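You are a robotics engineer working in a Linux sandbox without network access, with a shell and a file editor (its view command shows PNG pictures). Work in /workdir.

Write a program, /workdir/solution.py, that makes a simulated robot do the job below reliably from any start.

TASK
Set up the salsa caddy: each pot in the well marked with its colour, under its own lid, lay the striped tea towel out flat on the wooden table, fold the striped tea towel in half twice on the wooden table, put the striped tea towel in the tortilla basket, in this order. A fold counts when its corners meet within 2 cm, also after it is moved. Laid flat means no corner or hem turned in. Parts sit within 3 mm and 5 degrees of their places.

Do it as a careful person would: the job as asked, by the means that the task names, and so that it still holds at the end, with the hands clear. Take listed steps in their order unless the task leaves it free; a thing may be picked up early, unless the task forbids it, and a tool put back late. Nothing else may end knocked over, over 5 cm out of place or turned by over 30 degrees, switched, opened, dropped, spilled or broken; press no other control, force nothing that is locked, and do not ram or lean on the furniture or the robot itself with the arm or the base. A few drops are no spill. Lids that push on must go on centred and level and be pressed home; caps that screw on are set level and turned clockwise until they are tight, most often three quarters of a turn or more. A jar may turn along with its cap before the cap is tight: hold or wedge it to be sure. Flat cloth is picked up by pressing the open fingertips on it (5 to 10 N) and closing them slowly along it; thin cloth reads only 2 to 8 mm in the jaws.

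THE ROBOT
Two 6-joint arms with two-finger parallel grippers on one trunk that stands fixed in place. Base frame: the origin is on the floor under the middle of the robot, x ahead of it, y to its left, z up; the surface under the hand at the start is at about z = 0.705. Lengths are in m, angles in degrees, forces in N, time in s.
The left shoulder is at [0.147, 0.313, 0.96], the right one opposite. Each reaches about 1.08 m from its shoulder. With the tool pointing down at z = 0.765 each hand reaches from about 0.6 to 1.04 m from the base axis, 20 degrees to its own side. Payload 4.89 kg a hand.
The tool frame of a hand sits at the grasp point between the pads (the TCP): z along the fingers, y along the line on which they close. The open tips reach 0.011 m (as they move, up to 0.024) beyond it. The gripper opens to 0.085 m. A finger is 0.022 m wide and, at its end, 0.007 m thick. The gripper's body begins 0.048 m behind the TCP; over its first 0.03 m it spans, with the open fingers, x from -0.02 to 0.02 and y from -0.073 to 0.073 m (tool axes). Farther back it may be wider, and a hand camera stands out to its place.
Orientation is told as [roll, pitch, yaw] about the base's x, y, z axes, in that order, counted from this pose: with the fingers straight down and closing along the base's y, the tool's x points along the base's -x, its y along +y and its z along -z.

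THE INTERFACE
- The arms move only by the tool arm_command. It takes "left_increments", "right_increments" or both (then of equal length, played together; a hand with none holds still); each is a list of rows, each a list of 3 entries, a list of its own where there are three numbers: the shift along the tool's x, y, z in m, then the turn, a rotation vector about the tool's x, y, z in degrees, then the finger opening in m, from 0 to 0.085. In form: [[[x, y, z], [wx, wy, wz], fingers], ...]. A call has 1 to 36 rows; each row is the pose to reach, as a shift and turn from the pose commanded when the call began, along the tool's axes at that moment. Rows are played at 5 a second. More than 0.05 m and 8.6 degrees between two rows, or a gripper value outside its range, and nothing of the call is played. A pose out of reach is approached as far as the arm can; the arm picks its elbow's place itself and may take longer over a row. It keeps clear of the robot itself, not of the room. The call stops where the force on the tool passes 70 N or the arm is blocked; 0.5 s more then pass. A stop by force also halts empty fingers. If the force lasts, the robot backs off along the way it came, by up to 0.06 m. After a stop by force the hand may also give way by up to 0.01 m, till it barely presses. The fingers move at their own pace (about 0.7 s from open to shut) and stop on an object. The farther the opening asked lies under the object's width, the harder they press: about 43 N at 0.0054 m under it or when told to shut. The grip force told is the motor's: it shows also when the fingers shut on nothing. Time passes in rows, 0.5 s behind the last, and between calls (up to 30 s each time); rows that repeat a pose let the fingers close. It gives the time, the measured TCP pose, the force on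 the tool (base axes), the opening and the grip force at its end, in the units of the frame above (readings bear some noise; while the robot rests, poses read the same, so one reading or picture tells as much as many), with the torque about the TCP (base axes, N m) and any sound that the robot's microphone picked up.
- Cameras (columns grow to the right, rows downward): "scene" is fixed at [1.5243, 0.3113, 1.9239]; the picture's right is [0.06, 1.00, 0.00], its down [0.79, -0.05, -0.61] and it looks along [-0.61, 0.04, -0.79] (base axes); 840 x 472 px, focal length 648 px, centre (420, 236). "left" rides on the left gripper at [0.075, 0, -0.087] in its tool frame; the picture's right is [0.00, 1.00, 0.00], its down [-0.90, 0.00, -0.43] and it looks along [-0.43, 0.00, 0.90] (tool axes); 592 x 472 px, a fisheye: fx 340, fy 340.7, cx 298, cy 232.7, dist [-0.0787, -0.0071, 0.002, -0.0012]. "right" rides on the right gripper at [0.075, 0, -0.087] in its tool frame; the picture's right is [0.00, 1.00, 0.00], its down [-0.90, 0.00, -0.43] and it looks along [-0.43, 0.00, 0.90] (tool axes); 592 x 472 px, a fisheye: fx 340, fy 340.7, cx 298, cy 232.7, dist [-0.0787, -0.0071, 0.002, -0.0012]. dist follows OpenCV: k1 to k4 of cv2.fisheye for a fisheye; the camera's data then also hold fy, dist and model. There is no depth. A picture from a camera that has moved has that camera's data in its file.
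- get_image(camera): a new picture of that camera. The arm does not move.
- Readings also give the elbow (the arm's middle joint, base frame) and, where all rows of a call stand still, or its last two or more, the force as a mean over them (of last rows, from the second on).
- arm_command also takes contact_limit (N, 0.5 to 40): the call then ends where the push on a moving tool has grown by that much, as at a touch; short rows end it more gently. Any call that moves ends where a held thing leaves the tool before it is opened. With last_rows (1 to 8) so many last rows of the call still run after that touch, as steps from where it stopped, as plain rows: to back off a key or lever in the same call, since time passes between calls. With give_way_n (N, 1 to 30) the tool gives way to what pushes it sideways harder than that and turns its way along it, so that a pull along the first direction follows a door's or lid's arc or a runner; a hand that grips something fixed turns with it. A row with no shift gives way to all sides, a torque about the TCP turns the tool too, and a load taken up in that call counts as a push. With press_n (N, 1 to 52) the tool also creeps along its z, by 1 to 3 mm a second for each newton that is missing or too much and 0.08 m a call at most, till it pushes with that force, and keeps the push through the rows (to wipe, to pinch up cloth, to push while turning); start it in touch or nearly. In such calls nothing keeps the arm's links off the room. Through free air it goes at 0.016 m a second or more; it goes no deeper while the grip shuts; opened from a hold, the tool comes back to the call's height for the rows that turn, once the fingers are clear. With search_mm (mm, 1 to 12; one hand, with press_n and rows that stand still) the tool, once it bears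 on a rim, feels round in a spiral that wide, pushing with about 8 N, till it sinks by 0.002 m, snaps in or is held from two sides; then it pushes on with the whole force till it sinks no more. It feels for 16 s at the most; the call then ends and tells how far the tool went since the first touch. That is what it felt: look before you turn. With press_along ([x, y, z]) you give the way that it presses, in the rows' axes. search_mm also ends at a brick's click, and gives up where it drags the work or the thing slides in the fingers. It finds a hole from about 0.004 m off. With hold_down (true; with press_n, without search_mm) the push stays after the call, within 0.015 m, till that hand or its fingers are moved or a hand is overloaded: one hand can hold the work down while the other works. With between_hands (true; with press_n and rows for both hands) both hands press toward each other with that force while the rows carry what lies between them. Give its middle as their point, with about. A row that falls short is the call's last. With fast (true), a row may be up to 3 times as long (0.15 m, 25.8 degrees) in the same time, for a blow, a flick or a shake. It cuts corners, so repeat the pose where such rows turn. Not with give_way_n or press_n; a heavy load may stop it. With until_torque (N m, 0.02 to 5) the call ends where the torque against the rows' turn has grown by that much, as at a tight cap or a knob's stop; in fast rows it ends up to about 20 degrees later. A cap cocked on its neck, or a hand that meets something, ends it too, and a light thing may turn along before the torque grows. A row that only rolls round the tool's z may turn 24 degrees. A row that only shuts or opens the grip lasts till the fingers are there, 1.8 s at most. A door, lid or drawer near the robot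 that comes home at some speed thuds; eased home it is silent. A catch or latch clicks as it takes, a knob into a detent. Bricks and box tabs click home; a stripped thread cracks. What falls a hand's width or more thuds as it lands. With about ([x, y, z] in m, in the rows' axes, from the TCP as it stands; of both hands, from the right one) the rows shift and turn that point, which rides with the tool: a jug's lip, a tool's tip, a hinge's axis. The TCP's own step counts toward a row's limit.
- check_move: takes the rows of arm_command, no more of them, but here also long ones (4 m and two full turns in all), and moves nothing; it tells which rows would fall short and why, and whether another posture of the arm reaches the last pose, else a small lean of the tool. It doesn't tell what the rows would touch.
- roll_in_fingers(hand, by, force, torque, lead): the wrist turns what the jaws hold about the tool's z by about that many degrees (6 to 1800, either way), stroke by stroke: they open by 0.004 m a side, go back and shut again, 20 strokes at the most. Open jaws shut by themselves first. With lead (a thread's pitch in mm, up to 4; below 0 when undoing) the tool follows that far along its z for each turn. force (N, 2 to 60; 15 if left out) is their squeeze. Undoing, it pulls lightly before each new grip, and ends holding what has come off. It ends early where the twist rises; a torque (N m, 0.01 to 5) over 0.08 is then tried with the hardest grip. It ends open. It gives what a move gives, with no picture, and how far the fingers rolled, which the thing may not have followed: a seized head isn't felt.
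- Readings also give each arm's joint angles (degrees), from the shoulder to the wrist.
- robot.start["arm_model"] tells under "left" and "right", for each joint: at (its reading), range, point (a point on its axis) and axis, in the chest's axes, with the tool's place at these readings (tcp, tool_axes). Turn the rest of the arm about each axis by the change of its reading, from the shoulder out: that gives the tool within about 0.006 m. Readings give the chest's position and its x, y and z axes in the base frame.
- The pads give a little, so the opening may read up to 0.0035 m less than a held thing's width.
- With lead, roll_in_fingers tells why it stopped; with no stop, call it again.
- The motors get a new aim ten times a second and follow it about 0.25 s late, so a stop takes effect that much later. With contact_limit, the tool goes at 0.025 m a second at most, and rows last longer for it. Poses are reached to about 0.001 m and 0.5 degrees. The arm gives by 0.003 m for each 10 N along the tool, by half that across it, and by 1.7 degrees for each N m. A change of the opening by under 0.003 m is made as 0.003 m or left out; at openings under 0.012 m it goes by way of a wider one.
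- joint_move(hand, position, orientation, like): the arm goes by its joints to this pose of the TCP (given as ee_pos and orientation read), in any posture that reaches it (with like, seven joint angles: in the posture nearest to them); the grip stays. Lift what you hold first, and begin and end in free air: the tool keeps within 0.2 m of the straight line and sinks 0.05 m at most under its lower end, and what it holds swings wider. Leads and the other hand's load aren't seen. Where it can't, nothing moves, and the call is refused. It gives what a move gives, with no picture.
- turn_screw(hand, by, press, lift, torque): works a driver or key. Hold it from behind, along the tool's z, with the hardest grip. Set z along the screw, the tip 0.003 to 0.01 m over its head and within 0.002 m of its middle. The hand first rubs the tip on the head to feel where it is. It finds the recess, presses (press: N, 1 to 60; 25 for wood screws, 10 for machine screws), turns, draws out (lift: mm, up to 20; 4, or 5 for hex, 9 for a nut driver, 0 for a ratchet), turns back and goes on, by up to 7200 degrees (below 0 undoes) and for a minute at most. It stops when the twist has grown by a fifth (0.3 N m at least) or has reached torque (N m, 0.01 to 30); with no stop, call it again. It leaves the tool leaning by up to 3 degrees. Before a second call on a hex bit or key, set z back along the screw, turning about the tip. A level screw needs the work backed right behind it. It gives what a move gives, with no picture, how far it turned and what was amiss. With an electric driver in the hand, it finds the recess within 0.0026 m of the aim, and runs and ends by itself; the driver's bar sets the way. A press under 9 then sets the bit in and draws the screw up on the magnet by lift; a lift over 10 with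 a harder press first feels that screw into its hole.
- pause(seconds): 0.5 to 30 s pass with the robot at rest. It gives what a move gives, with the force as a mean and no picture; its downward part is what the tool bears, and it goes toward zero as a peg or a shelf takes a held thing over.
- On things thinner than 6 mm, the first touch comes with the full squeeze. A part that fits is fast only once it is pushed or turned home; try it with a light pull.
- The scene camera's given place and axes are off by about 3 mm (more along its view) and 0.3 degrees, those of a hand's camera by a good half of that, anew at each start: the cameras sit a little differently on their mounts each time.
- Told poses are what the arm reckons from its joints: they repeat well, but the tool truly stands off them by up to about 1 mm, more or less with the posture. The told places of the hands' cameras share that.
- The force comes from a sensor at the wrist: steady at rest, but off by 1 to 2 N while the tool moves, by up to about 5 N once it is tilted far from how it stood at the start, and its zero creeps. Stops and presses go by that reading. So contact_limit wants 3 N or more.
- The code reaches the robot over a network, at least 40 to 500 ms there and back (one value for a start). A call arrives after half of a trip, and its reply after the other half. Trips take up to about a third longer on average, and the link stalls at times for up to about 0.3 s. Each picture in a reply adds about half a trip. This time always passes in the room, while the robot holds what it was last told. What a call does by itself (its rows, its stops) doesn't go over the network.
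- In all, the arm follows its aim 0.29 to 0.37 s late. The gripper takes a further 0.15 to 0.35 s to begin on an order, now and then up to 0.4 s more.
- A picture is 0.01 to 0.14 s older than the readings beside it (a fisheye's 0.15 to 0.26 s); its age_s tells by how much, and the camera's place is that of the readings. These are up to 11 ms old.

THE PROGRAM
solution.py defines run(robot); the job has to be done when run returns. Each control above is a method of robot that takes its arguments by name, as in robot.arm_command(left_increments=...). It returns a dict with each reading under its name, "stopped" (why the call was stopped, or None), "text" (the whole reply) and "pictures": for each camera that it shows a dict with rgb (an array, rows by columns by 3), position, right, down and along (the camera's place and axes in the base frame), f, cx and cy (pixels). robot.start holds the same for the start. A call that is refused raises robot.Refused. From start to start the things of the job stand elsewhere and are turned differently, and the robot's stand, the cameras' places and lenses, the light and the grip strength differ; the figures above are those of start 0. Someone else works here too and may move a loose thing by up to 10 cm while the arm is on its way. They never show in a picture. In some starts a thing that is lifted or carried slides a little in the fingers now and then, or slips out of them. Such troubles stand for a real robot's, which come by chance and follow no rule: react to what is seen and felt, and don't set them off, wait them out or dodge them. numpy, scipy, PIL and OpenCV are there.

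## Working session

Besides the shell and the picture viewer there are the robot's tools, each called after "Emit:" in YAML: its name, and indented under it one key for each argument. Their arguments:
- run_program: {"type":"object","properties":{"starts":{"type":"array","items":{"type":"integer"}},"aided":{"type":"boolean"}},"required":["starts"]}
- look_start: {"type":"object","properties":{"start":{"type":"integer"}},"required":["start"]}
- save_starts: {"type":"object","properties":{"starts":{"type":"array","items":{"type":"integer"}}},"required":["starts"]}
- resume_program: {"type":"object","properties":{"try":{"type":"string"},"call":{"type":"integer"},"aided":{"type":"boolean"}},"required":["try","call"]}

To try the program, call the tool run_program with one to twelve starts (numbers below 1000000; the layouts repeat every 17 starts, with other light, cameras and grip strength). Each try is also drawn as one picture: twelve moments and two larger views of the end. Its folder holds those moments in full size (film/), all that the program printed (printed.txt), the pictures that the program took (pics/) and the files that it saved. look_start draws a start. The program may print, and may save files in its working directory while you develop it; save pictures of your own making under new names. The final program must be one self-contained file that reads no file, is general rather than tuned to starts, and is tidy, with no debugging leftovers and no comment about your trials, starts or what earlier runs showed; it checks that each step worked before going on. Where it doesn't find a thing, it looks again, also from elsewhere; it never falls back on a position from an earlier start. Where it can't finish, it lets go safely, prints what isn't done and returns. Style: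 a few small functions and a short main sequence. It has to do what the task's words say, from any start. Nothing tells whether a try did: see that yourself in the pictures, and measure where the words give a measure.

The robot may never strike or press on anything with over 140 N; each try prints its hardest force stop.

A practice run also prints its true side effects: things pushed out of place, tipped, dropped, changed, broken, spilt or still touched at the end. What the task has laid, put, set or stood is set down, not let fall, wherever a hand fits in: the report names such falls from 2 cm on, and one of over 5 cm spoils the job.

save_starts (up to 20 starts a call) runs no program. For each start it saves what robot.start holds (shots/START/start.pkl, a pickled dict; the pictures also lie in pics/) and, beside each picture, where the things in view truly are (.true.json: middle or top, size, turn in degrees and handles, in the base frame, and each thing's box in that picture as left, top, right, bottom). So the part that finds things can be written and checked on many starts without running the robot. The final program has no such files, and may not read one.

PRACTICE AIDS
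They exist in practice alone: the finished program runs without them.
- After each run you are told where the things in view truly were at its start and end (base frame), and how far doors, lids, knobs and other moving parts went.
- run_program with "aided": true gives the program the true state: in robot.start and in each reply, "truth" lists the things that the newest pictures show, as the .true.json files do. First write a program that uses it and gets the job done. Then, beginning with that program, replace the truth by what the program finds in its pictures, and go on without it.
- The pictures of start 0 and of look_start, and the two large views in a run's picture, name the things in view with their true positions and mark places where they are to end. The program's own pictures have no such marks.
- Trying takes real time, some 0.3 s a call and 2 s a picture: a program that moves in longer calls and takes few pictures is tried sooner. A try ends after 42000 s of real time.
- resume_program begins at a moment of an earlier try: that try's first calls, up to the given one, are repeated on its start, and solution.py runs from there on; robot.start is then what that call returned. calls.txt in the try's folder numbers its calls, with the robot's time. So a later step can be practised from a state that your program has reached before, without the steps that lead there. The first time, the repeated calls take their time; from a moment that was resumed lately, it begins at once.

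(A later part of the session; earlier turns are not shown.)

```bash
cd /workdir; cat src/50_see_towel.py; cat src/70_main.py; cat dev/log.py dev/cfg.py dev/gaps.py dev/obl.py dev/full.py
```

```text
# ---------------------------------------------------------------- seeing the towel and its surroundings

LONG, WIDE = 0.434, 0.311
BASKET, BASKET_RIM = np.array([0.214, 0.278]), TABLE + 0.036
Box = namedtuple('Box', 'middle angle size')       # a level rectangle; size is along the angle and across it
Tip = namedtuple('Tip', 'point inward along across flaw bulk')
Tip.__doc__ = """A tip of the outline with its ways into the cloth. The flaw is under 1 for a flat corner of the towel;
the bulk is the share of its surroundings that the cloth covers."""
Hem = namedtuple('Hem', 'right left side')         # side is 1 if the cloth lies toward the robot


class Lost(Exception):
    """The towel is not where, or not as, it should be."""


def warmth(rgb):
    """About 0 for white, 0.5 to 1 for wood, more for the stripes."""
    return ndimage.gaussian_filter(np.log(rgb[..., 0] / rgb[..., 2]), 0.6)


def corners_of(box):
    return box.middle + (np.array([(-1, -1), (1, -1), (1, 1), (-1, 1)]) * box.size / 2) @ [ray(box.angle), ray(box.angle + 90)]


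def find_table_edge(picture):
    """The x at which the bright, warm table top begins."""
    x, y, _ = picture['position']
    grid = Grid((x - 0.135, x + 0.05), (y - 0.2, y + 0.2), 0.001)
    rgb, seen = sample(picture, grid.points(TABLE))
    wood = warmth(rgb) + np.log(rgb[..., 0])
    steps = np.median((wood[6:] - wood[:-6]) * seen[:-6], 1)
    return grid.xy[3 + steps.argmax(), 0, 0] if steps.max() > 0.25 else None


def find_basket(picture, near):
    """The basket by its walls, which are yellower than all around them, or None."""
    grid, best = Grid.around((0, 0), 0.3, 0.003), (0.03, None)
    sizes = [tuple(np.rint((BASKET[::-1] + margin) / grid.cell).astype(int) | 1) for margin in (-0.018, 0.012, 0.042)]
    for angle in np.arange(-36, 37, 1.5):
        xy = near + grid.xy @ np.array([ray(angle), ray(angle + 90)])
        rgb, seen = sample(picture, np.dstack([xy, np.full(xy.shape[:2], BASKET_RIM)]))
        yellow = np.log(rgb[..., 1] ** 2 / rgb[..., 0] / rgb[..., 2])
        yellow = np.clip(yellow - np.median(yellow[seen]), 0, 0.1) * seen
        sums = [cv2.boxFilter(yellow, -1, size, normalize=False) for size in sizes]
        walls, ground = np.diff(sums, axis=0) / np.diff(np.prod(sizes, 1))[:, None, None]
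        if np.max(walls - ground) > best[0]:
            best = np.max(walls - ground), Box(xy[np.unravel_index(np.argmax(walls - ground), walls.shape)], angle, BASKET)
    return best[1]


def find_step(picture, point, way, width):
    """The sharpest edge about a point that crosses a direction, rather one that leads into the white."""
    offsets = np.arange(-0.016, 0.016, 0.0005)
    xy = point + offsets[:, None, None] * way + np.linspace(-width, width, 17)[:, None] * ray(heading(way) + 90)
    whiteness = np.log(sample(picture, np.dstack([xy, np.full(xy.shape[:2], TABLE + 0.002)]))[0][..., 2] + 30)
    steps = whiteness[6:] - whiteness[:-6]
    score = ndimage.gaussian_filter(np.maximum(steps, -0.5 * steps).mean(1), 1.5)
    print('   STEP', r3(offsets[3 + score.argmax()], 4), r3(score.max(), 2))
    if score.max() < 0.12:
        raise Lost
    return point + offsets[3 + score.argmax()] * way


class Cloth:
    """The towel's white bands in one steep picture, with the stripes between them."""

    def __init__(self, picture, grid, z=TABLE + 0.002):
        self.rgb, self.seen = sample(picture, grid.points(z))
        self.grid, self.warm = grid, warmth(self.rgb)
        self.white = self.white_bands(self.rgb, self.seen)
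        body = ndimage.binary_fill_holes(grid.morph(self.white, cv2.MORPH_CLOSE, 0.022))
        self.cover(body & grid.morph(biggest(grid.morph(body, cv2.MORPH_OPEN, 0.016)), cv2.MORPH_DILATE, 0.014), self.white)
        rows, columns = np.gradient(grid.blur(self.warm, 0.002))
        self.grain = -(rows + 1j * columns) ** 2 * (self.depth > 0.004)      # twice the stripes' direction
        self.lay = np.arctan2(grid.blur(self.grain.imag, 0.01), grid.blur(self.grain.real, 0.01))
        self.white_depth = grid.depth(self.white & self.mask)

    def cover(self, mask, sharp):
        """Take a mask as the cloth; its rim counts where it is sharp."""
        self.mask, self.points, self.depth = mask, self.grid.xy[mask], self.grid.depth(mask)
        self.area, self.rim = len(self.points) * self.grid.cell ** 2, mask & sharp & (self.depth < self.grid.cell)

    def whole(self):
        """The cloth with a stripe that runs along its rim; the stripes farther in teach how it differs from the ground."""
        grid, colour, whole = self.grid, np.log(self.rgb), copy(self)
        stripes = colour[(self.white_depth < -0.003) & (self.depth > 0.004)]
        ground = colour[self.seen & (np.abs(self.depth + 0.022) < 0.008)]
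        if min(len(stripes), len(ground)) > 50:
            contrast = stripes.mean(0) - ground.mean(0)
            weights = np.linalg.solve(np.cov(stripes.T) + np.cov(ground.T) + 1e-4 * np.eye(3), contrast)
            hem = ((colour - ground.mean(0)) @ weights > 0.6 * contrast @ weights) & (self.depth > -0.016)
            whole.cover(biggest(grid.morph(grid.morph(self.mask | hem, cv2.MORPH_CLOSE, 0.006), cv2.MORPH_OPEN, 0.006)), True)
        return whole

    def white_bands(self, rgb, seen):
        """Grow the surely white up to sharp edges; glare fades softly into the wood and so stays out."""
        grid, blue = self.grid, rgb[..., 2]
        ground = ndimage.grey_closing(self.warm, size=2 * [int(0.07 / grid.cell)])
        sure = seen & (ground - self.warm > 0.5) & (blue > 1.25 * np.median(blue[seen]))
        sure &= biggest(grid.morph(grid.morph(sure, cv2.MORPH_CLOSE, 0.022), cv2.MORPH_OPEN, 0.02))
        if not sure.any():
            return sure
        excess, dim = self.warm - np.median(self.warm[sure]), blue / np.median(blue[sure])
        beside_edge = grid.morph(ndimage.gaussian_gradient_magnitude(self.warm, 1) > 0.07, cv2.MORPH_DILATE, 0.012)
        seeds = np.where(sure & beside_edge & (np.abs(excess) < 0.07), 1, 2 * (~seen | (np.abs(excess - 0.1) > 0.32) | (dim < 0.45)))
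        image = np.uint8(np.clip(np.dstack([60 + 200 * excess, 100 * dim, 0 * dim]), 0, 255))
        labels = cv2.watershed(np.pad(image, ((1, 1), (1, 1), (0, 0))), np.pad(seeds.astype(np.int32), 1))[1:-1, 1:-1]
        return (labels == 1) | (labels < 0) & (excess < 0.35)

    def inside(self, xy):
        return self.grid.read(self.depth, xy)

    def tips(self):
        hull = cv2.approxPolyDP(cv2.convexHull(np.float32(1000 * self.points)), 6, True)[:, 0].astype(float) / 1000
        return [self.tip_at(point) for point in hull]

    def tip_at(self, point):
        """One of the towel's corners has two straight edges that meet squarely, one of them along the stripes."""
        distance = np.linalg.norm(self.grid.xy - point, axis=-1)
        inward, bulk = unit(self.grid.xy[self.mask & (distance < 0.05)].mean(0) - point), self.mask[distance < 0.05].mean()
        grain = self.grain[distance < 0.08].sum()
        rim = self.grid.xy[self.rim & (distance > 0.02) & (distance < 0.08)]
        edges = [rim[side * (rim - point) @ ray(heading(inward) + 90) > 0] for side in (1, -1)]
        if min(map(len, edges)) < 10:
            return Tip(point, inward, inward, inward, 9.0, bulk)
        ways, normals = np.array([np.linalg.svd(edge - edge.mean(0))[2] for edge in edges]).swapaxes(0, 1)
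        apex = np.linalg.lstsq(normals, [edge.mean(0) @ normal for edge, normal in zip(edges, normals)], rcond=None)[0]
        along, across = sorted((way * np.sign(way @ inward) for way in ways), key=lambda way: abs(wrap(2 * heading(way) - np.degrees(np.angle(grain)))))
        flaw = max(np.linalg.norm(self.points - apex, axis=1).min() / 0.008, abs(along @ across) / 0.25,
                   max(np.std(edge @ normal) for edge, normal in zip(edges, normals)) / 0.0027,
                   abs(wrap(2 * heading(along) - np.degrees(np.angle(grain)))) / 25)
        return Tip(apex if flaw < 2 else point, inward, along, across, flaw, bulk)

    def pinch_spot(self, point, angles, margin):
        """The place nearest to a point where both fingertips rest on cloth, and the line along which they close."""
        spots = Grid.around(point, 0.09, 0.002).xy.reshape(-1, 2)
        best = (np.inf, None, None)
        for angle in angles:
            tips = np.array(list(product((-0.0235, 0, 0.0235), (-0.008, 0.008)))) @ [ray(angle), ray(angle + 90)]
            cost = np.linalg.norm(spots - point, axis=1) + 5 * np.maximum(margin - self.inside(spots[:, None] + tips).min(1), 0)
            best = min(best, (cost.min(), spots[cost.argmin()], angle), key=lambda choice: choice[0])
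        return best[1:]

    def stripes(self, xy, reach=0.04):
        """The heading of the stripes about a point."""
        return np.degrees(np.angle(self.grain[np.linalg.norm(self.grid.xy - xy, axis=-1) < reach].sum())) / 2

    def parallel(self, angle):
        """1 where the stripes run at this heading, -1 where they run across it."""
        return np.cos(self.lay - np.radians(2 * angle))

    def long_bands(self):
        """The middle lines, from right to left, of the white bands that show for nearly the towel's length."""
        across, along = np.moveaxis(Grid((-0.24, 0.24), (-0.3, 0.3), 0.003).xy[..., None], 2, 0)
        runs, bands = [], []
        for angle, bend in product(range(30, 151, 3), (-0.5, 0, 0.5)):
            xy = self.points.mean(0) + along * ray(angle) + (across + bend * along ** 2) * ray(angle + 90)
            inside = self.grid.read(np.minimum(1000 * self.white_depth - 1.5, self.parallel(angle) - 0.3), xy) > 0
            labels, _ = ndimage.label(inside, [[0, 0, 0], [1, 1, 1], [0, 0, 0]])
            runs += [xy[run][0] for run in ndimage.find_objects(labels) if run[1].stop - run[1].start > 100]
        for run in sorted(runs, key=len, reverse=True):
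            if all(np.linalg.norm(band - run[len(run) // 2], axis=1).min() > 0.025 for band in bands):
                shifts = np.outer(np.linspace(-0.016, 0.016, 17), ray(heading(run[-1] - run[0]) + 90))
                middle = shifts[self.grid.read(self.white_depth, run[:, None] + shifts).argmax(1)]
                bands.append(run + ndimage.median_filter(middle, (21, 1)))
        return bands

    def long_hems(self):
        """Where to pinch the long hems that lie on top: in their outermost white band, near its ends. Those with
        flat corners come first, and of these the far one, since drawing the towel over the table's edge smooths it."""
        hems, tips = [], self.tips()
        for band in self.long_bands():
            angle = heading(band[-1] - band[0])
            across, neighbour = ray(angle + 90), (self.parallel(angle) > 0.6) & (self.white_depth > 0.009)
            beside = [self.grid.read(neighbour, band + np.array([0.04, 0.05])[:, None, None] * side * across).max(0).mean() for side in (1, -1)]
            if min(beside) > 0.3 or max(beside) < 0.45:
                continue
            side, spots = np.sign(beside[0] - beside[1]), []
            merit = min(0.003 * len(band), 0.41) + 0.008 * side
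            for end, inward in ((band[0], ray(angle)), (band[-1], -ray(angle))):
                spot = end + 0.03 * inward - 0.014 * side * across
                tip = min(tips, key=lambda tip: np.linalg.norm(tip.point - end))
                if np.linalg.norm(tip.point - end) < 0.06:
                    spot += inward * min((tip.point - end) @ inward, 0)
                    merit += 0.08 * (2 - np.clip(tip.flaw, 1, 2))
                spots.append(self.pinch_spot(spot, [angle], 0.004)[0])
            hems.append((merit, Hem(*spots, side)))
        return [hem for _, hem in sorted(hems, key=lambda pair: -pair[0])]

    def box(self):
        """The least rectangle around the outline, its first size more along x."""
        middle, size, angle = cv2.minAreaRect(np.float32(1000 * self.points))
        return Box(np.array(middle) / 1000, wrap(angle, 90), np.array(size)[::1 if abs(wrap(angle, 180)) < 45 else -1] / 1000)

    def corners(self):
        """The tips nearest to the corners of the box."""
        return [self.tip_at(self.points[np.linalg.norm(self.points - xy, axis=1).argmin()]) for xy in corners_of(self.box())]

    def unevenness(self):
        """Under 1 if the towel lies flat: it has its full size, and no corner or hem is turned in."""
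        corners = self.corners()
        a, b, c, d = (corner.point for corner in corners)
        sides = np.linalg.norm([b - a, c - d, d - a, c - b], axis=1)
        return max(*(corner.flaw / 1.15 for corner in corners), *np.abs(sides - (WIDE, WIDE, LONG, LONG)) / 0.014,
                   (1 - self.area / WIDE / LONG) / 0.035)

    def measures(self, size):
        """Whether the outline is a well filled rectangle of about this size."""
        found = self.box().size if self.area else np.zeros(2)
        return np.abs(found - size - 0.004).max() < 0.02 and self.area > 0.9 * found.prod()

    def dog_ears(self):
        """The corners of the box that a towel which otherwise lies flat leaves bare."""
        if not self.measures(np.array([WIDE, LONG])):
            return []
        return [xy for xy, tip in zip(corners_of(self.box()), self.corners())
                if tip.flaw > 1.15 and 0.007 < np.linalg.norm(self.points - xy, axis=1).min() < 0.04]

    def halving_line(self, insets=(0, 0)):
        """Two points, near its ends, of the line that runs away from the robot and halves the cloth."""
        axes = np.array([ray(self.box().angle), ray(self.box().angle + 90)])
        along, across = axes @ self.points.T
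        core = along[np.abs(across - across.mean()) < 0.025]
        ends = np.percentile(core, 0.5) + insets[0], np.percentile(core, 99.5) - insets[1]
        return np.array([(end, (np.max(section) + np.min(section)) / 2) for end in ends
                         for section in [across[np.abs(along - end) < 0.022]]]) @ axes

    def white_side(self):
        """The way from the stripe's edge that halves the towel into the white beside it."""
        box = self.box()
        along, across = [ray(box.angle), ray(box.angle + 90)] @ (self.grid.xy[self.white & self.mask] - box.middle).T
        offsets = across[along > 0] - np.percentile(across[along > 0], (0.5, 99.5)).mean()
        return ray(box.angle + 90) * np.sign(offsets[np.abs(offsets) < 0.024].mean())


# ---------------------------------------------------------------- the job

def run(robot):
    arms, todo = Arms(robot), ['set up the salsa caddy', 'lay out, fold and stow the tea towel']
    try:
        arms.move({'right': [To([0.45, -0.25, 1.1], 0)], 'left': [To([0.575, 0.58, 1.05], 0)]})
        salsa = Salsa(arms)
        salsa.set_up()
        todo.pop(0)
        Towel(arms, salsa.caddy).put_away()
        print('The job is done.')
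    except GiveUp as reason:
        print(f"Stopped because {reason}. Not done: {'; '.join(todo)}.")
    arms.move({hand: [arms.above(hand, max(1.05 - arms.position(hand)[2], 0))] for hand in SIDE})


import builtins, os, time
START = int(os.getcwd().split('start')[-1].split('_')[0]) if 'start' in os.getcwd().split('/')[-1] else -1
def print(*a):
    with open('log.txt', 'a') as f: builtins.print(*a, file=f)
def r3(v, n=3): return np.round(np.asarray(v, float), n).tolist()
LIMIT = 3600
class TimeUp(Exception): pass
class Logged:
    def __init__(s, r): s.r = r; s.start = r.start; s.Refused = r.Refused; s.truth = {}; s.n = 0; s.last = None; s.t0 = time.time(); s.keep(r.start)
    def keep(s, r):
        if 'truth' in r: s.truth = r['truth']
    def things(s, n): return [t for t in s.truth if t['name'] == n]
    def tell(s):
        for t in s.things('striped tea towel'):
            line = f"   TOWEL {t['own_corners']} open {t['lies_open']} top {t['top_z']}".replace(', ', ',')
            if line != s.last: print(line); s.last = line
    def __getattr__(s, name):
        def call(**k):
            if time.time() - s.t0 > LIMIT: raise TimeUp
            r = getattr(s.r, name)(**k); s.n += 1; s.keep(r)
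            if name == 'get_image':
                print(f"#{s.n} PIC {k['camera']}")
                if 'truth' in r:
                    import json; json.dump(r['truth'], open(f'truth{s.n:03d}.json', 'w'))
            else:
                for h in SIDE:
                    if h + '_increments' in k or name != 'arm_command':
                        o = {a: b for a, b in k.items() if 'incr' not in a}
                        print(f"#{s.n} t={r['t']:.0f}/{time.time()-s.t0:.0f} {h[0]} {r[h+'_ee_pos']} o={r[h+'_orientation']} F={r[h+'_ft_force']} w={r[h+'_opening']} g={r[h+'_grasp_force']} {o or ''} {(r['stopped'] or '')[:150]}".replace(', ', ','))
            s.text = r.get('text'); s.tell()
            return r
        return call

LIMIT = 6000
TOWEL_ONLY = lambda s: True
AGAIN = OBLIQUE = True

def towel_truth(robot): return (robot.things('striped tea towel') or [None])[0]
def gaps(robot):
    t = towel_truth(robot)
    if not t: return None
    c = np.array(t['own_corners']); d = lambda i, j: round(1000 * np.linalg.norm(c[i] - c[j]))
    return [d(0, 1), d(2, 3), d(0, 3), d(1, 2), d(0, 2), d(1, 3)]
def report(robot):
    global print
    plain = print
    def print(*a):
        plain(*a)
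        if a and a[0] == 'GRIP' and a[1] == 2 and 'AGAIN' in globals(): robot.get_image(camera='right')
        if a and a[0] == 'FOLDED':
            g = gaps(robot); plain('   GAPS', g)
            if g: builtins.print(f"{'#%d ' % robot.n * (a[1] == 1)}{max(g[:2]) if a[1] == 1 else max(g)}", end=', ' if a[1] < 3 else '; ')
        if a and str(a[0]).startswith(('Stopped', 'The job')): builtins.print(*a)

def oblique(t, corner, views):
    arms = t.arms
    for k, (h, lam, d) in enumerate(views):
        lean = lam * at(ray(h - 90), 0); axes = turn(lean) @ tool(h)
        tcp = at(corner, TABLE + .005) - d * axes @ unit([-.36, 0, .93]) - axes @ (.075, 0, -.087)
        arms.move({'right': [To(tcp + .1 * UP, h, OPEN, lean)] * (k == 0) + [To(tcp, h, OPEN, lean)], 'left': [t.aside('left')]})
        arms.picture('right')
    arms.move({'right': [arms.above('right', .12), t.aside('right')]})

# dev wrapper: logs every call, reports truth at the checks; TOWEL_ONLY starts skip the pots; AGAIN repeats the towel
_run = run
def run(robot):
    robot = Logged(robot); report(robot)
    if TOWEL_ONLY(START): Salsa.set_up = Salsa.survey
    checked, stow = Towel.fold_and_check, Towel.stow
    def fold_and_check(self, cloth, fold, after):
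        cloth = checked(self, cloth, fold, after)
        if OBLIQUE and fold is FOLDS[1]: print('OBLIQUE'); oblique(self, corners_of(cloth.box())[0] + (.03, .01), ((90, 25, .2), (45, 25, .2)))
        return cloth
    def stowed(self):
        stow(self)
        if OBLIQUE: print('OBLIQUE 3'); oblique(self, self.basket.middle - (.05, .1), ((90, 12, .22),))
    Towel.fold_and_check, Towel.stow = fold_and_check, stowed
    if AGAIN:
        once = Towel.put_away
        def put_away(self):
            while True:
                once(self); print('ACCEPTED'); builtins.print('ok', end=' ')
                if time.time() - robot.t0 > LIMIT - 1800: return
                self.fetch(self.look_in_basket())
        Towel.put_away = put_away
    try: _run(robot)
    except TimeUp: builtins.print('TIME UP at', robot.n)
```

```bash
cd /workdir; cat src/10_geom.py src/20_arms.py; cat t37.py t42.py seq.py v.py dev/logs.py
```

```text
"""Set up the salsa caddy, then spread, fold and stow the striped tea towel."""
from collections import Counter, namedtuple
from copy import copy
from itertools import permutations, product

import cv2
import numpy as np
from scipy import ndimage
from scipy.optimize import least_squares
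from scipy.spatial.transform import Rotation

SIDE = {'left': 1, 'right': -1}
UP = np.array([0.0, 0.0, 1.0])
WOOD = np.array([1.32, 1.0, 0.745])


class GiveUp(Exception):
    """A step cannot be finished."""


# ---------------------------------------------------------------- geometry

def unit(v):
    return np.asarray(v, float) / (np.linalg.norm(v) + 1e-12)


def heading(v):
    return float(np.degrees(np.arctan2(v[1], v[0])))


def ray(angle):
    return np.array([np.cos(np.radians(angle)), np.sin(np.radians(angle))])


def wrap(angle, period=360.0, middle=0.0):
    return (angle - middle + period / 2) % period - period / 2 + middle


def at(xy, z):
    return np.array([xy[0], xy[1], z], float)


def turn(rotation_vector):
    return Rotation.from_rotvec(rotation_vector, degrees=True).as_matrix()


def chain(second, first):
    """One turn after another, all as rotation vectors."""
    return Rotation.from_matrix(turn(second) @ turn(first)).as_rotvec(degrees=True)


def lean_between(a, b):
    """The shortest turn from one direction to another, as a rotation vector."""
    return unit(np.cross(a, b)) * np.degrees(np.arctan2(np.linalg.norm(np.cross(a, b)), np.dot(a, b)))


def tool(yaw=0.0, roll=0.0, pitch=0.0):
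    """Tool axes for an orientation as the robot tells it."""
    return Rotation.from_euler('xyz', [roll, pitch, yaw], degrees=True).as_matrix() @ np.diag([-1.0, 1.0, -1.0])


def project(picture, points):
    """Pixels (column, row) of points of the base frame."""
    axes = np.array([picture['right'], picture['down'], picture['along']], float)
    local = (np.asarray(points, float) - picture['position']) @ axes.T
    across = np.hypot(local[..., 0], local[..., 1]) + 1e-9
    angle = np.minimum(np.arctan2(across, local[..., 2]), 1.35)
    if picture.get('model') == 'fisheye':
        radius = angle * np.polyval([*picture['dist'][::-1], 1.0], angle ** 2)
    else:
        radius = np.tan(angle)
    return np.stack([picture['cx'] + picture['f'] * radius * local[..., 0] / across,
                     picture['cy'] + picture.get('fy', picture['f']) * radius * local[..., 1] / across], -1)


def onto_level(picture, points, z):
    """Where the lines of sight through some points meet the level z."""
    eye = np.array(picture['position'], float)
    return eye[:2] + (points[..., :2] - eye[:2]) * ((z - eye[2]) / (points[..., 2:] - eye[2]))


def unhidden(picture, pixels):
    """Which pixels show the room rather than the camera's rim or the open fingers."""
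    u, v = pixels[..., 0], pixels[..., 1]
    rows, columns = picture['rgb'].shape[:2]
    inside = (u > 1) & (v > 1) & (u < columns - 2) & (v < rows - 2)
    if picture.get('model') != 'fisheye':
        return inside
    u, v = np.abs(u - picture['cx']), v - picture['cy']
    return inside & (np.hypot(u, v) < 292) & ((v < 34) | ((u < 88) & (v < 170)) | (v < 34 + 0.9 * (u - 160)) & (v < 95))


def colour_gains(picture):
    """The gains for red, green and blue that give the wood in a picture its usual hue."""
    r, g, b = picture['rgb'].reshape(-1, 3).T + 1.0
    wood = (r > np.maximum(110, 1.25 * b)) & (g < 250)
    if np.sum(wood & (r < 250)) < 2000:
        return np.ones(3)
    return WOOD / [np.median((r / g)[wood & (r < 250)]), 1, np.median((b / g)[wood])]


def balanced(picture, gains):
    """The picture without its colour cast; overexposed red is restored from green and blue as it would be on wood."""
    r, g, b = np.moveaxis(picture['rgb'] * gains, -1, 0)
    restored = np.minimum(g + np.clip(1.25 * (g - b), 0, 0.32 * g), 255)
    return dict(picture, rgb=np.float32(np.dstack([np.maximum(r, restored * (picture['rgb'][..., 0] > 250)), g, b]).clip(0, 255)))


def sample(picture, points):
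    """Colours that a picture shows at a sheet of points, and where it shows any."""
    pixels = project(picture, points).astype(np.float32)
    colours = cv2.remap(picture['rgb'], pixels[..., 0], pixels[..., 1], cv2.INTER_LINEAR)
    return colours.astype(np.float32) + 1, unhidden(picture, pixels)


class Grid:
    """A level raster: rows run along x, columns along y."""

    def __init__(self, x, y, cell):
        self.cell, self.origin = cell, np.array([x[0], y[0]])
        self.xy = np.stack(np.meshgrid(np.arange(*x, cell), np.arange(*y, cell), indexing='ij'), -1)

    @classmethod
    def around(cls, xy, half, cell):
        return cls((xy[0] - half, xy[0] + half), (xy[1] - half, xy[1] + half), cell)

    def points(self, z):
        return np.dstack([self.xy, np.full(self.xy.shape[:2], z)])

    def read(self, image, xy):
        index = (np.asarray(xy) - self.origin) / self.cell
        return ndimage.map_coordinates(image.astype(np.float32), np.moveaxis(np.atleast_2d(index), -1, 0), order=1)

    def blur(self, image, sigma):
        return ndimage.gaussian_filter(image.astype(np.float32), sigma / self.cell)

    def depth(self, mask):
        """The distance to the mask's border, negative outside it."""
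        inside, outside = (cv2.distanceTransform(np.pad(m, 1, constant_values=edge).astype(np.uint8), cv2.DIST_L2, 5)
                           for m, edge in ((mask, False), (~mask, True)))
        return (np.where(inside > 0, inside - 0.5, 0.5 - outside))[1:-1, 1:-1] * self.cell

    def border(self, mask):
        """Points along the mask's outer borders."""
        contours, _ = cv2.findContours(mask.astype(np.uint8), cv2.RETR_EXTERNAL, cv2.CHAIN_APPROX_NONE)
        return self.origin + np.vstack([c[:, 0, ::-1] for c in contours] + [np.zeros((0, 2))]) * self.cell

    def morph(self, mask, operation, diameter):
        size = int(round(diameter / self.cell)) | 1
        kernel = cv2.getStructuringElement(cv2.MORPH_ELLIPSE, (size, size))
        padded = np.pad(mask.astype(np.uint8), size)
        return cv2.morphologyEx(padded, operation, kernel)[size:-size, size:-size] > 0


def parts(mask):
    labels, count = ndimage.label(mask)
    return [labels == k for k in range(1, count + 1)]


def biggest(mask, weight=None):
    """The connected part of a mask that has the most weight."""
    labels, count = ndimage.label(mask)
    if not count:
        return mask
    return labels == 1 + np.argmax(ndimage.sum(mask if weight is None else weight, labels, range(1, count + 1)))


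# ---------------------------------------------------------------- the arms

OPEN = 0.085
To = namedtuple('To', 'position yaw opening lean', defaults=(None, None, None, None))
To.__doc__ = """A waypoint. What is None stays as it is; without a lean the hand leans just enough to reach."""


def lean_to_reach(hand, position):
    """The least outward lean (a rotation vector) that brings a position within the arm's reach."""
    outward = position[:2] - (0.06, 0.42 * SIDE[hand])
    radius = np.sqrt(max(outward @ outward - 0.134 ** 2, 0))
    for angle in range(0, 61):
        cos, sin = ray(angle)
        if np.hypot(radius - 0.242 * sin - 0.1 * cos, position[2] + 0.242 * cos - 0.1 * sin - 0.96) < 0.8:
            break
    return angle * at(ray(heading(outward) - 90), 0)


class Arms:
    """Plays waypoints on one arm or both and keeps the latest readings."""

    def __init__(self, robot):
        self.robot, self.now = robot, dict(robot.start)
        self.aim = {hand: self.measured(hand, min(self.opening(hand), OPEN)) for hand in SIDE}
        self.gains = {hand: colour_gains(robot.start['pictures'][hand]) for hand in SIDE}

    def position(self, hand):
        return np.array(self.now[hand + '_ee_pos'], float)

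    def force(self, hand):
        return np.array(self.now[hand + '_ft_force'], float)

    def moment(self, hand):
        return np.array(self.now[hand + '_moment'], float)

    def opening(self, hand):
        return self.now[hand + '_opening']

    def axes(self, hand):
        roll, pitch, yaw = self.now[hand + '_orientation']
        return tool(yaw, roll, pitch)

    def measured(self, hand, opening):
        """The pose that the arm must be aiming at, from where it stands and how hard it pushes."""
        axes = self.axes(hand)
        lean = lean_between(-UP, axes[:, 2])
        push = max(0.0, -self.force(hand) @ axes[:, 2])
        position = self.position(hand) + axes[:, 2] * 0.0003 * push * (push > 2.5)
        return To(position, heading(turn(-lean) @ -axes[:, 0]), opening, lean)

    def rows(self, ways, step):
        """The same number of poses for each hand, so that the hands pass their waypoints together."""
        rows, last = {hand: [] for hand in ways}, {hand: self.aim[hand] for hand in ways}
        for index in range(max(map(len, ways.values()))):
            goals, count = {}, 1
            for hand, way in ways.items():
                goal, old = way[index] if index < len(way) else To(), last[hand]
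                if goal.position is not None and goal.lean is None:
                    goal = goal._replace(lean=lean_to_reach(hand, np.asarray(goal.position)))
                goals[hand] = goal = To(*(o if g is None else np.asarray(g, float) for o, g in zip(old, goal)))
                angle = np.hypot(goal.yaw - old.yaw, np.linalg.norm(goal.lean - old.lean))
                count = max(count, int(np.ceil(max(np.linalg.norm(goal.position - old.position) / step, angle / 8))))
            for hand, goal in goals.items():
                rows[hand] += [To(*(o + (g - o) * k / count for o, g in zip(last[hand], goal)))
                               for k in range(1, count + 1)]
            last = goals
        return rows

    def increments(self, hand, poses):
        start = self.aim[hand]
        back = (turn(start.lean) @ tool(start.yaw)).T
        return [[(back @ (pose.position - start.position)).tolist(),
                 Rotation.from_matrix(back @ turn(pose.lean) @ tool(pose.yaw)).as_rotvec(degrees=True).tolist(),
                 float(np.clip(pose.opening, 0, OPEN))] for pose in poses]

    def move(self, ways, step=0.045, **options):
        """Play {hand: waypoints}; tells why the move stopped early, if it did."""
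        rows = self.rows(ways, step)
        for first in range(0, max(map(len, rows.values())), 36):
            part = {hand: poses[first:first + 36] for hand, poses in rows.items()}
            reply = self.robot.arm_command(**{hand + '_increments': self.increments(hand, poses)
                                              for hand, poses in part.items()}, **options)
            self.now.update(reply)
            stopped = reply['stopped']
            for hand, poses in part.items():
                found = self.measured(hand, poses[-1].opening)
                astray = np.linalg.norm(found.position - poses[-1].position)
                self.aim[hand] = found if astray > 0.0025 or reply['stopped'] or 'press_n' in options else poses[-1]
                if astray > 0.02 and not options:
                    stopped = stopped or 'fell short'
            if stopped:
                return stopped
        return None

    def toward(self, hand, position):
        """The waypoint that shifts the hand without turning it."""
        return To(position, lean=self.aim[hand].lean)

    def above(self, hand, rise):
        return self.toward(hand, self.aim[hand].position + rise * UP)

    def picture(self, hand):
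        return balanced(self.robot.get_image(camera=hand)['pictures'][hand], self.gains[hand])
import sys,glob,re,json,numpy as np
run=sys.argv[1]
def vec(c,order): return ' '.join(str(np.round(1000*(c[k]-c[order[0]])[:2]).astype(int).tolist()).replace(' ','') for k in order[1:])
for d in sorted(glob.glob(f'runs/{run}_start*')):
    last=None; n=0; out=''; order=None; L=open(d+'/log.txt').read().split('\n')
    for i,l in enumerate(L):
        if 'TOWEL' in l: last=np.array(json.loads(re.search(r'(\[\[.*\]\])',l)[1])); top=l.split()[-1]
        if l.startswith('#'): n=int(re.match(r'#(\d+)',l)[1])
        if l.startswith('FOLDED 1'):
            c=last; pairs=[]
            for a,b in ((0,1),(2,3)):
                t,b=(a,b) if c[a,2]>c[b,2] else (b,a); pairs.append((c[b,1],t,b))
            pairs.sort(); (_,tr,br),(_,tl,bl)=pairs
            print(out); out=f"{d[-2:]}#{n} F1 {vec(c,[br,tr])}{vec(c,[bl,tl])}"
        if l.startswith('TOP'): out+=' top'+l.split()[1][3:]
        if l.startswith('GRIP 2'): out+=' g'+','.join(w[3:] for w in l.split()[2:])
        if l.startswith('FOLDED 2') or l.startswith('FOLDED 3'):
            order=[tr,br,bl,tl] if last[tr,2]<last[tl,2] else [tl,bl,br,tr]
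            out+=f" F{l[7]}#{n} {vec(last,order)} h{top[3:]} "+l[9:].replace(' ','').replace('0.','.')
        if "'contact_limit': 6" in l and ' l ' in l:
            w=[re.search(r'w=(\S+)',x)[1] for x in L[i+1:i+6] if x.startswith('#') and 'w=' in x][:2]; out+=' stow'+','.join(x[3:] for x in w)
    print(out,end='')
import sys,glob,re,json,numpy as np
run=sys.argv[1]
for d in sorted(glob.glob(f'runs/{run}_start*')):
    last=None; n=0; out=''; L=open(d+'/log.txt').read().split('\n'); base=None
    def mv(): return ' '.join(str(np.round(1000*(last[k]-base[k])[:2]).astype(int).tolist()).replace(' ','') for k in (tr,tl,br,bl))
    for i,l in enumerate(L):
        if 'TOWEL' in l: last=np.array(json.loads(re.search(r'(\[\[.*\]\])',l)[1]))
        if l.startswith('#'): n=int(re.match(r'#(\d+)',l)[1])
        if l.startswith('FOLDED 1'):
            c=base=last; pairs=[]
            for a,b in ((0,1),(2,3)):
                t,b=(a,b) if c[a,2]>c[b,2] else (b,a); pairs.append((c[b,1],t,b))
            pairs.sort(); (_,tr,br),(_,tl,bl)=pairs
        if l.startswith('TOP'): out=f'{d[-2:]}#{n} TOP '+mv(); top=json.loads(re.findall(r'\[.*?\]',l)[0])
        if l.startswith('BOTTOM'): out+=' | SHIFT '+mv()+f" rim{1000*(json.loads(l[7:])[0]-top[0]):.0f}"; k=n
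        if out and 'SHIFT' in out and 'REV' not in out and n==k+5: out+=' | REV '+mv()
        if l.startswith('GRIP 2'): print(out,'| GRIP',mv(),l[7:]); out=''
import sys,re
run=sys.argv[1]
for s in sys.argv[2:]:
    out=[]; op=None; n=0
    for l in open(f'runs/{run}_start{s}/log.txt'):
        m=re.match(r'#(\d+)',l); n=int(m[1]) if m else n
        if 'TOWEL' in l: op=l.split('open ')[1].split()[0]
        if l.startswith('LOOK'): out.append(f"| #{n} {op} u{float(l.split()[2][:-1]):.1f}")
        elif l.startswith('DO'): out.append(''.join(l.split()[1:]))
        elif 'SPAN' in l: out.append(l.split()[1][1:4])
        elif l.startswith('FOLDED'): out.append('F'+l.split()[1][5:8])
        elif 'GAPS' in l: out.append(l.strip()[5:].replace(' ',''))
        elif l.startswith(('LOST',)): out.append(l.strip())
    print(s,' '.join(out))
"""python3 v.py run start [first [last]] -> viz/a.png: top-down views of all pictures with mask, truth corners"""
import sys,glob; sys.path.insert(0,'dev')
from logs import *
exec(''.join(open(f).read() for f in sorted(glob.glob('src/*.py')))); r3=lambda *a:0; print_=print; print=lambda *a:0
import functools,os
_load=load
@functools.lru_cache(None)
def _gains(d,cam): return colour_gains(_load(f'{d}/000_{cam}.png')) if os.path.exists(f'{d}/000_{cam}.png') else np.ones(3)
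def load(p): return balanced(_load(p),_gains(os.path.dirname(p),p[:-4].split('_')[-1]))
def top(png,T,ex,yc,label,mask=True,cell=.002,X=(-.02,.42),Y=.33):
    p=load(png); g=Grid((ex+X[0],ex+X[1]-1e-4),(yc-Y,yc+Y-1e-4),cell)
    im=np.ascontiguousarray(np.uint8((sample(p,g.points(TABLE+.002))[0]-1).clip(0,255))[...,::-1]); px=lambda q:tuple(int(round(a)) for a in ((np.array(q[:2])-g.origin)/g.cell)[::-1])
    if mask:
        c=Cloth(p,Grid((ex,ex+.36),(yc-.28,yc+.28),.002))
        for q in c.grid.border(c.mask): cv2.circle(im,px(q),0,(255,0,0))
        if c.area>.003:
            for h in c.long_hems()[:1]: cv2.line(im,px(h.right),px(h.left),(255,0,255),1)
            for k in c.tips():
                if k.flaw<2.5: cv2.putText(im,f'{k.flaw:.1f}',px(k.point+.03*k.inward+(0,-.012)),0,.35,(0,0,0))
    for t in T:
        if 'towel' in t['name']:
            for k,q in enumerate(t['own_corners']): cv2.putText(im,str(k),px(q),0,.35,(0,90,0)); cv2.circle(im,px(q),1,(0,255,0),-1)
            label+=f" {t['lies_open']}"
    cv2.putText(im,label,(2,11),0,.4,(0,255,255)); return im
def sheet(ims,cols):
    ims=ims+[0*ims[0]]*(-len(ims)%cols); cv2.imwrite('viz/a.png',np.vstack([np.hstack(ims[i:i+cols]) for i in range(0,len(ims),cols)]))
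def room(run,s):
    t=[t for t in json.load(open(f'shots/{int(s)%17}/pics/000_scene.true.json'))['things'] if t['name']=='wooden table'][0]['top']; return t[0]-.35,t[1]+.256
def marked(run,s,lo,hi,**k):
    E=events(run,s); ex,yc=room(run,s); out=[]
    for i,(l,p,n) in enumerate(E):
        if p and lo<=n<=hi and load(p)['position'][0]<ex+.3:
            im=top(p,truth(run,s,n),ex,yc,f'{s}#{n}',**k); X=k.get('X',(-.02,.42)); Y=k.get('Y',.33); c=k.get('cell',.002)
            for l2,p2,n2 in E[i+1:]:
                if p2: break
                if "'contact_limit': 4" in l2:
                    q=pos(l2)[:2]; yaw=json.loads(re.search(r'o=(\[.*?\])',l2)[1])[2]
                    cv2.line(im,*[tuple(int(a) for a in ((q+d*.0235*ray(yaw+90)-(ex+X[0],yc-Y))/c)[::-1]) for d in (1,-1)],(0,0,0),2)
                if l2.startswith('LOST'): cv2.putText(im,'LOST',(2,24),0,.4,(0,0,255))
            out.append(im)
    return out
if __name__=='__main__':
    run=sys.argv[1]; ims=[]
    for a in sys.argv[2:]:
        s,lo,hi=(list(map(int,a.split(':')))+[12,999][len(a.split(':'))-1:])[:3]
        ims+=marked(run,s,lo,hi,X=(-.02,.38),Y=.28)
    sheet(ims,7)
import glob,re,json,sys,numpy as np
sys.path.insert(0,'/workdir/dev')
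from cam import load
def events(run,s):
    """[(line, picture path or None, call number)]"""
    d=f'/workdir/runs/{run}_start{s}'; P=iter(f for f in sorted(glob.glob(d+'/pics/*.png')) if '/000_' not in f); out=[]
    for l in open(d+'/log.txt'):
        m=re.match(r'#(\d+)',l); out.append((l.rstrip(),next(P) if ' PIC ' in l else None,m and int(m[1])))
    return out
def pos(l): return np.array(json.loads(re.search(r' [lr] (\[.*?\])',l)[1]))
def truth(run,s,n): return json.load(open(f'/workdir/runs/{run}_start{s}/truth{n:03d}.json'))
```

```bash
cd /workdir; python3 t37.py 080; echo; python3 t42.py 080; echo; for s in $(seq 86 97); do echo -n "$s: "; grep -E "^AGAIN" runs/080_start$s/log.txt | tr '\n' ';'; echo; done; echo; python3 seq.py 080 $(seq 86 97)
```

```text
86#139 F1 [-3,6][1,6] top029 g029,041 F2#169 [1,-8] [-2,-13] [2,-12] h3 [.16,.22].96 stow452,035
87#223 F1 [-2,-8][3,-11] top028
88#111 F1 [0,3][0,1] top024 g027,036 F2#141 [-1,-11] [-1,-17] [6,-12] h31 [.159,.221].96 stow452,036 F3#163 [-2,-9] [-3,-13] [7,-9] h35 [.16,.218].95[.002,.009]
89#128 F1 [-3,5][2,1] top025 g027,032 F2#158 [-1,-8] [-2,-11] [0,-2] h23 [.162,.225].96 stow447,032 F3#180 [-3,-5] [-3,-9] [29,-26] h29 [.176,.234].87[-.011,.016]
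90#105 F1 [-2,2][0,2] top04 F2#121 [1,-2] [0,276] [-1,278] h32 [.224,.316].92 top04 F2#137 [-1,-8] [-3,239] [-6,238] h4 [.232,.318].83
92#91 F1 [5,-3][-1,1] top029 g029,041 F2#121 [-1,8] [0,-2] [0,0] h35 [.16,.22].97 stow451,041 F3#143 [0,7] [-1,-2] [4,0] h35 [.162,.22].95[-.002,.005]
93#89 F1 [-2,2][2,1] top027 g027,047 F2#119 [1,-7] [-3,-10] [-2,-3] h22 [.158,.222].99 stow449,035
94#105 F1 [1,-3][0,-1] top025 g029,047 F2#135 [7,-13] [5,-15] [17,-17] h33 [.16,.222].95 stow454,036 F3#157 [8,-11] [5,-13] [16,-13] h36 [.158,.218].96[-.001,.007]
94#270 F1 [5,9][1,5] top029 g029,036
95#105 F1 [-1,-3][-1,1] top029 g024,036 F2#135 [15,-18] [14,-20] [29,-24] h25 [.169,.226].92 stow449,036 F3#157 [16,-16] [14,-18] [30,-21] h32 [.168,.222].93[-.002,.005]
96#92 F1 [0,0][-1,2] top02 g023,036 F2#122 [15,-19] [10,-17] [22,-24] h25 [.168,.227].93 stow452,033 F3#144 [9,-14] [5,-12] [20,-18] h3 [.162,.224].94[.007,.004]
96#256 F1 [-3,8][-1,6] top023
97#156 F1 [-1,0][-2,4] top047 g047,043 F2#180 [-6,3] [-8,4] [-12,1] h23 [.158,.226].99 stow446,036 F3#202 [-6,5] [7,12] [52,4] h43 [.162,.221].97[.004,-.007]
86#147 TOP [-14,15] [-17,-20] [-5,6] [-3,-5] | SHIFT [-13,24] [-18,-33] [-5,7] [-3,-5] rim1 | REV [-9,15] [-18,-36] [-1,1] [-3,-4] | GRIP [-4,30] [-13,-53] [0,20] [-1,-25] 0.0029 0.0041
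88#119 TOP [-8,15] [-10,-18] [-4,7] [-4,-6] | SHIFT [-6,27] [-11,-29] [-4,7] [-4,-6] rim4 | REV [-3,23] [-9,-30] [-2,3] [-2,-3] | GRIP [-2,37] [-8,-47] [-2,21] [-2,-25] 0.0027 0.0036
89#136 TOP [-9,16] [-10,-17] [-6,10] [-6,-9] | SHIFT [-7,29] [-10,-29] [-6,10] [-6,-9] rim3 | REV [-4,27] [-7,-32] [-2,2] [-5,-7] | GRIP [1,40] [-2,-45] [0,20] [-1,-25] 0.0027 0.0032
92#99 TOP [-20,16] [-10,-17] [-17,16] [-8,-12] | SHIFT [-20,16] [-8,-27] [-15,29] [-8,-13] rim0 | REV [-17,10] [-7,-25] [-12,24] [-5,-6] | GRIP [-9,20] [-6,-39] [-6,34] [-6,-27] 0.0029 0.0041
93#97 TOP [-9,13] [-12,-19] [-4,7] [-1,-3] | SHIFT [-8,23] [-11,-30] [-4,7] [-1,-3] rim5 | REV [-2,19] [-11,-40] [1,1] [-1,-3] | GRIP [0,35] [-11,-59] [1,20] [1,-24] 0.0027 0.0047
94#113 TOP [-7,15] [-11,-18] [-3,6] [-3,-5] | SHIFT [-8,26] [-12,-29] [-3,6] [-3,-5] rim4 | REV [-5,22] [-10,-32] [-1,2] [-2,-3] | GRIP [1,31] [-12,-52] [2,17] [-3,-26] 0.0029 0.0047
94#278 TOP [-8,14] [-8,-17] [-4,6] [-2,-5] | SHIFT [-9,25] [-8,-28] [-4,6] [-2,-5] rim1 | REV [-6,20] [-5,-31] [-1,2] [-1,-2] | GRIP [-4,31] [-4,-46] [-1,20] [0,-23] 0.0029 0.0036
95#113 TOP [-7,15] [-10,-20] [-3,6] [-3,-4] | SHIFT [-7,25] [-9,-30] [-2,6] [-3,-4] rim4 | REV [2,26] [-8,-34] [3,-4] [-2,-4] | GRIP [3,43] [-9,-51] [3,18] [-3,-24] 0.0024 0.0036
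96#100 TOP [-9,12] [-17,-20] [-3,6] [-2,-4] | SHIFT [-10,21] [-17,-27] [-3,6] [-2,-5] rim6 | REV [-4,19] [-18,-31] [2,-2] [-3,-6] | GRIP [-2,33] [-20,-52] [0,19] [-5,-25] 0.0023 0.0036
97#164 TOP [-9,14] [-11,-17] [-9,15] [-10,-16] | GRIP [3,14] [3,-17] [2,15] [4,-15] 0.0047 0.0043

86: AGAIN 0.005 0.0009 0.0035;
87: 
88: AGAIN 0.005 0.002 0.0036;
89: AGAIN 0.005 0.0008 0.0032;
90: 
91: 
92: AGAIN 0.005 0.0017 0.0041;
93: AGAIN 0.005 0.0012 0.0035;
94: AGAIN 0.005 0.0022 0.0036;
95: AGAIN 0.005 0.0019 0.0036;
96: AGAIN 0.005 0.0026 0.0033;
97: AGAIN 0.005 0.0043 0.0036;

86 | #19 0.18 u23.3 open LOST | #30 0.2 u23.1 open .32 .37 | #68 0.54 u13.3 hem1.0 .33 | #82 0.95 u1.0 hem1.0 .34 | #96 0.95 u1.3 hem1.0 .33 | #110 0.97 u1.1 hem1.0 .33 | #124 0.97 u0.7 F [7,6,315,315,321,309] F [8,4,7,13,6,14] LOST FOLD | #201 0.15 u24.3 open LOST | #224 0.2 u22.6 open .37
87 | #19 0.18 u22.1 open .38 .35 | #57 0.46 u16.9 hem-1.0 .33 | #71 0.44 u17.0 hem-1.0 .31 | #85 0.48 u15.1 hem1.0 .31 | #99 0.39 u18.8 hem-1.0 .32 | #113 0.56 u12.8 hem-1.0 .34 | #127 0.55 u12.7 hem1.0 .25 | #141 0.76 u410.1 hem1.0 .22 | #155 0.71 u9.7 open .44 | #180 0.57 u12.7 hem1.0 .33 | #194 0.96 u1.6 hem1.0 .33 | #208 0.98 u0.7 F [16,8,316,313,324,305]
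88 | #19 0.22 u22.0 open .36 .44 | #57 0.55 u13.5 open .44 | #82 0.58 u13.0 hem1.0 .34 | #96 0.98 u0.8 F [4,1,318,316,319,315] F [11,9,7,14,9,17] F [9,11,6,12,10,14] | #197 0.23 u21.8 open .43 | #222 0.55 u109.8 open .44 | #247 0.58 u12.6 hem1.0 .34
89 | #19 0.21 u22.4 open .36 .42 | #57 0.54 u13.8 hem1.0 .26 | #71 0.84 u6.9 hem1.0 .30 | #85 0.94 u4.8 hem-1.0 .34 | #99 0.97 u1.1 hem1.0 .34 | #113 1.0 u0.8 F [6,5,319,315,320,314] F [8,10,4,8,9,12] F [6,36,6,40,39,11] LOST FOLD | #207 0.24 u22.0 open .27 .41
90 | #19 0.22 u414.6 open .23 .43 | #62 0.55 u16.8 hem1.0 .33 | #76 0.97 u1.0 hem1.0 .34 | #90 0.99 u0.7 F [3,3,316,316,318,314] LOST IN FOLD F [2,3,278,278,280,276] LOST IN FOLD F [8,4,247,238,246,239] LOST FOLD | #141 0.45 u15.6 open .30 .30 | #189 0.31 u19.4 open .26 .32
91 | #19 0.2 u35.3 open LOST | #42 0.19 u23.0 open .23 .44 | #85 0.55 u12.7 hem1.0 .21 | #99 0.75 u8.2 hem-1.0 .26 | #113 0.77 u7.0 hem-1.0 .27 | #127 0.78 u6.8 hem1.0 .25 | #141 0.77 u10.0 hem1.0 .22 | #155 0.76 u9.8 hem-1.0 .26 | #169 0.8 u7.1 hem1.0 .25 | #183 0.78 u7.5 hem1.0 .24 | #197 0.77 u8.1 open .44 | #222 0.57 u24.8 hem1.0
92 | #19 0.21 u22.7 open .35 .44 | #62 0.6 u13.7 hem1.0 .34 | #76 0.99 u0.7 F [6,2,316,314,317,313] F [8,3,3,9,4,10] F [7,6,3,10,6,10] | #177 0.24 u22.0 open .33 .44 | #223 0.58 u12.2 hem1.0 .24 | #237 0.8 u5.6 hem1.0 .29 | #251 0.81 u5.4 hem-1.0 .28
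93 | #17 0.2 u143.7 open .36 .44 | #60 0.58 u13.4 hem1.0 .34 | #74 1.0 u0.7 F [3,4,316,315,317,314] F [7,8,5,7,7,11] LOST FOLD | #151 0.12 u25.0 open LOST | #174 0.13 u24.8 open .27 .27 | #222 0.25 u21.8 open
94 | #19 0.24 u21.1 open .34 .42 | #62 0.52 u15.4 hem1.0 .33 | #76 0.9 u4.6 hem-1.0 .34 | #90 0.98 u0.8 F [3,2,315,317,314,318] F [15,13,3,24,12,16] F [14,12,4,21,10,14] | #191 0.25 u21.7 open .44 | #216 0.57 u12.6 open .44 | #241 0.57 u12.6 hem1.0 .34 | #255 1.0 u0.9 F [10,5,317,313,322,308]
95 | #19 0.21 u22.7 open .33 .44 | #62 0.57 u12.3 hem1.0 .33 | #76 0.99 u1.1 hem-1.0 .34 | #90 1.0 u0.9 F [4,2,313,317,314,316] F [23,16,3,38,16,24] F [23,17,3,37,16,23] | #191 0.26 u21.0 open .38 .44 | #234 0.58 u329.5 hem1.0 .31 | #248 0.83 u4.6 hem-1.0 .31
96 | #11 0.22 u48.6 open .36 .44 | #49 0.57 u12.2 hem1.0 .33 | #63 0.95 u2.1 hem-1.0 .34 | #77 1.0 u1.0 F [2,5,315,317,317,315] F [25,15,5,33,10,20] F [17,17,5,28,14,13] | #170 0.27 u20.5 open .36 .44 | #213 0.49 u21.4 hem1.0 .35 | #227 0.96 u1.2 hem1.0 .34 | #241 1.0 u0.8 F [9,8,317,315,323,309]
97 | #19 0.19 u23.2 open .35 .44 | #57 0.57 u16.5 hem1.0 .30 | #71 0.78 u7.2 hem1.0 .29 | #85 0.77 u7.0 hem1.0 .31 | #99 0.77 u6.8 hem1.0 .32 | #113 0.99 u1.2 hem1.0 .34 | #127 0.99 u1.3 hem-1.0 .34 | #141 1.0 u0.9 F [1,5,313,317,317,313] F [8,6,2,15,7,11] F [10,46,23,55,59,28]
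```

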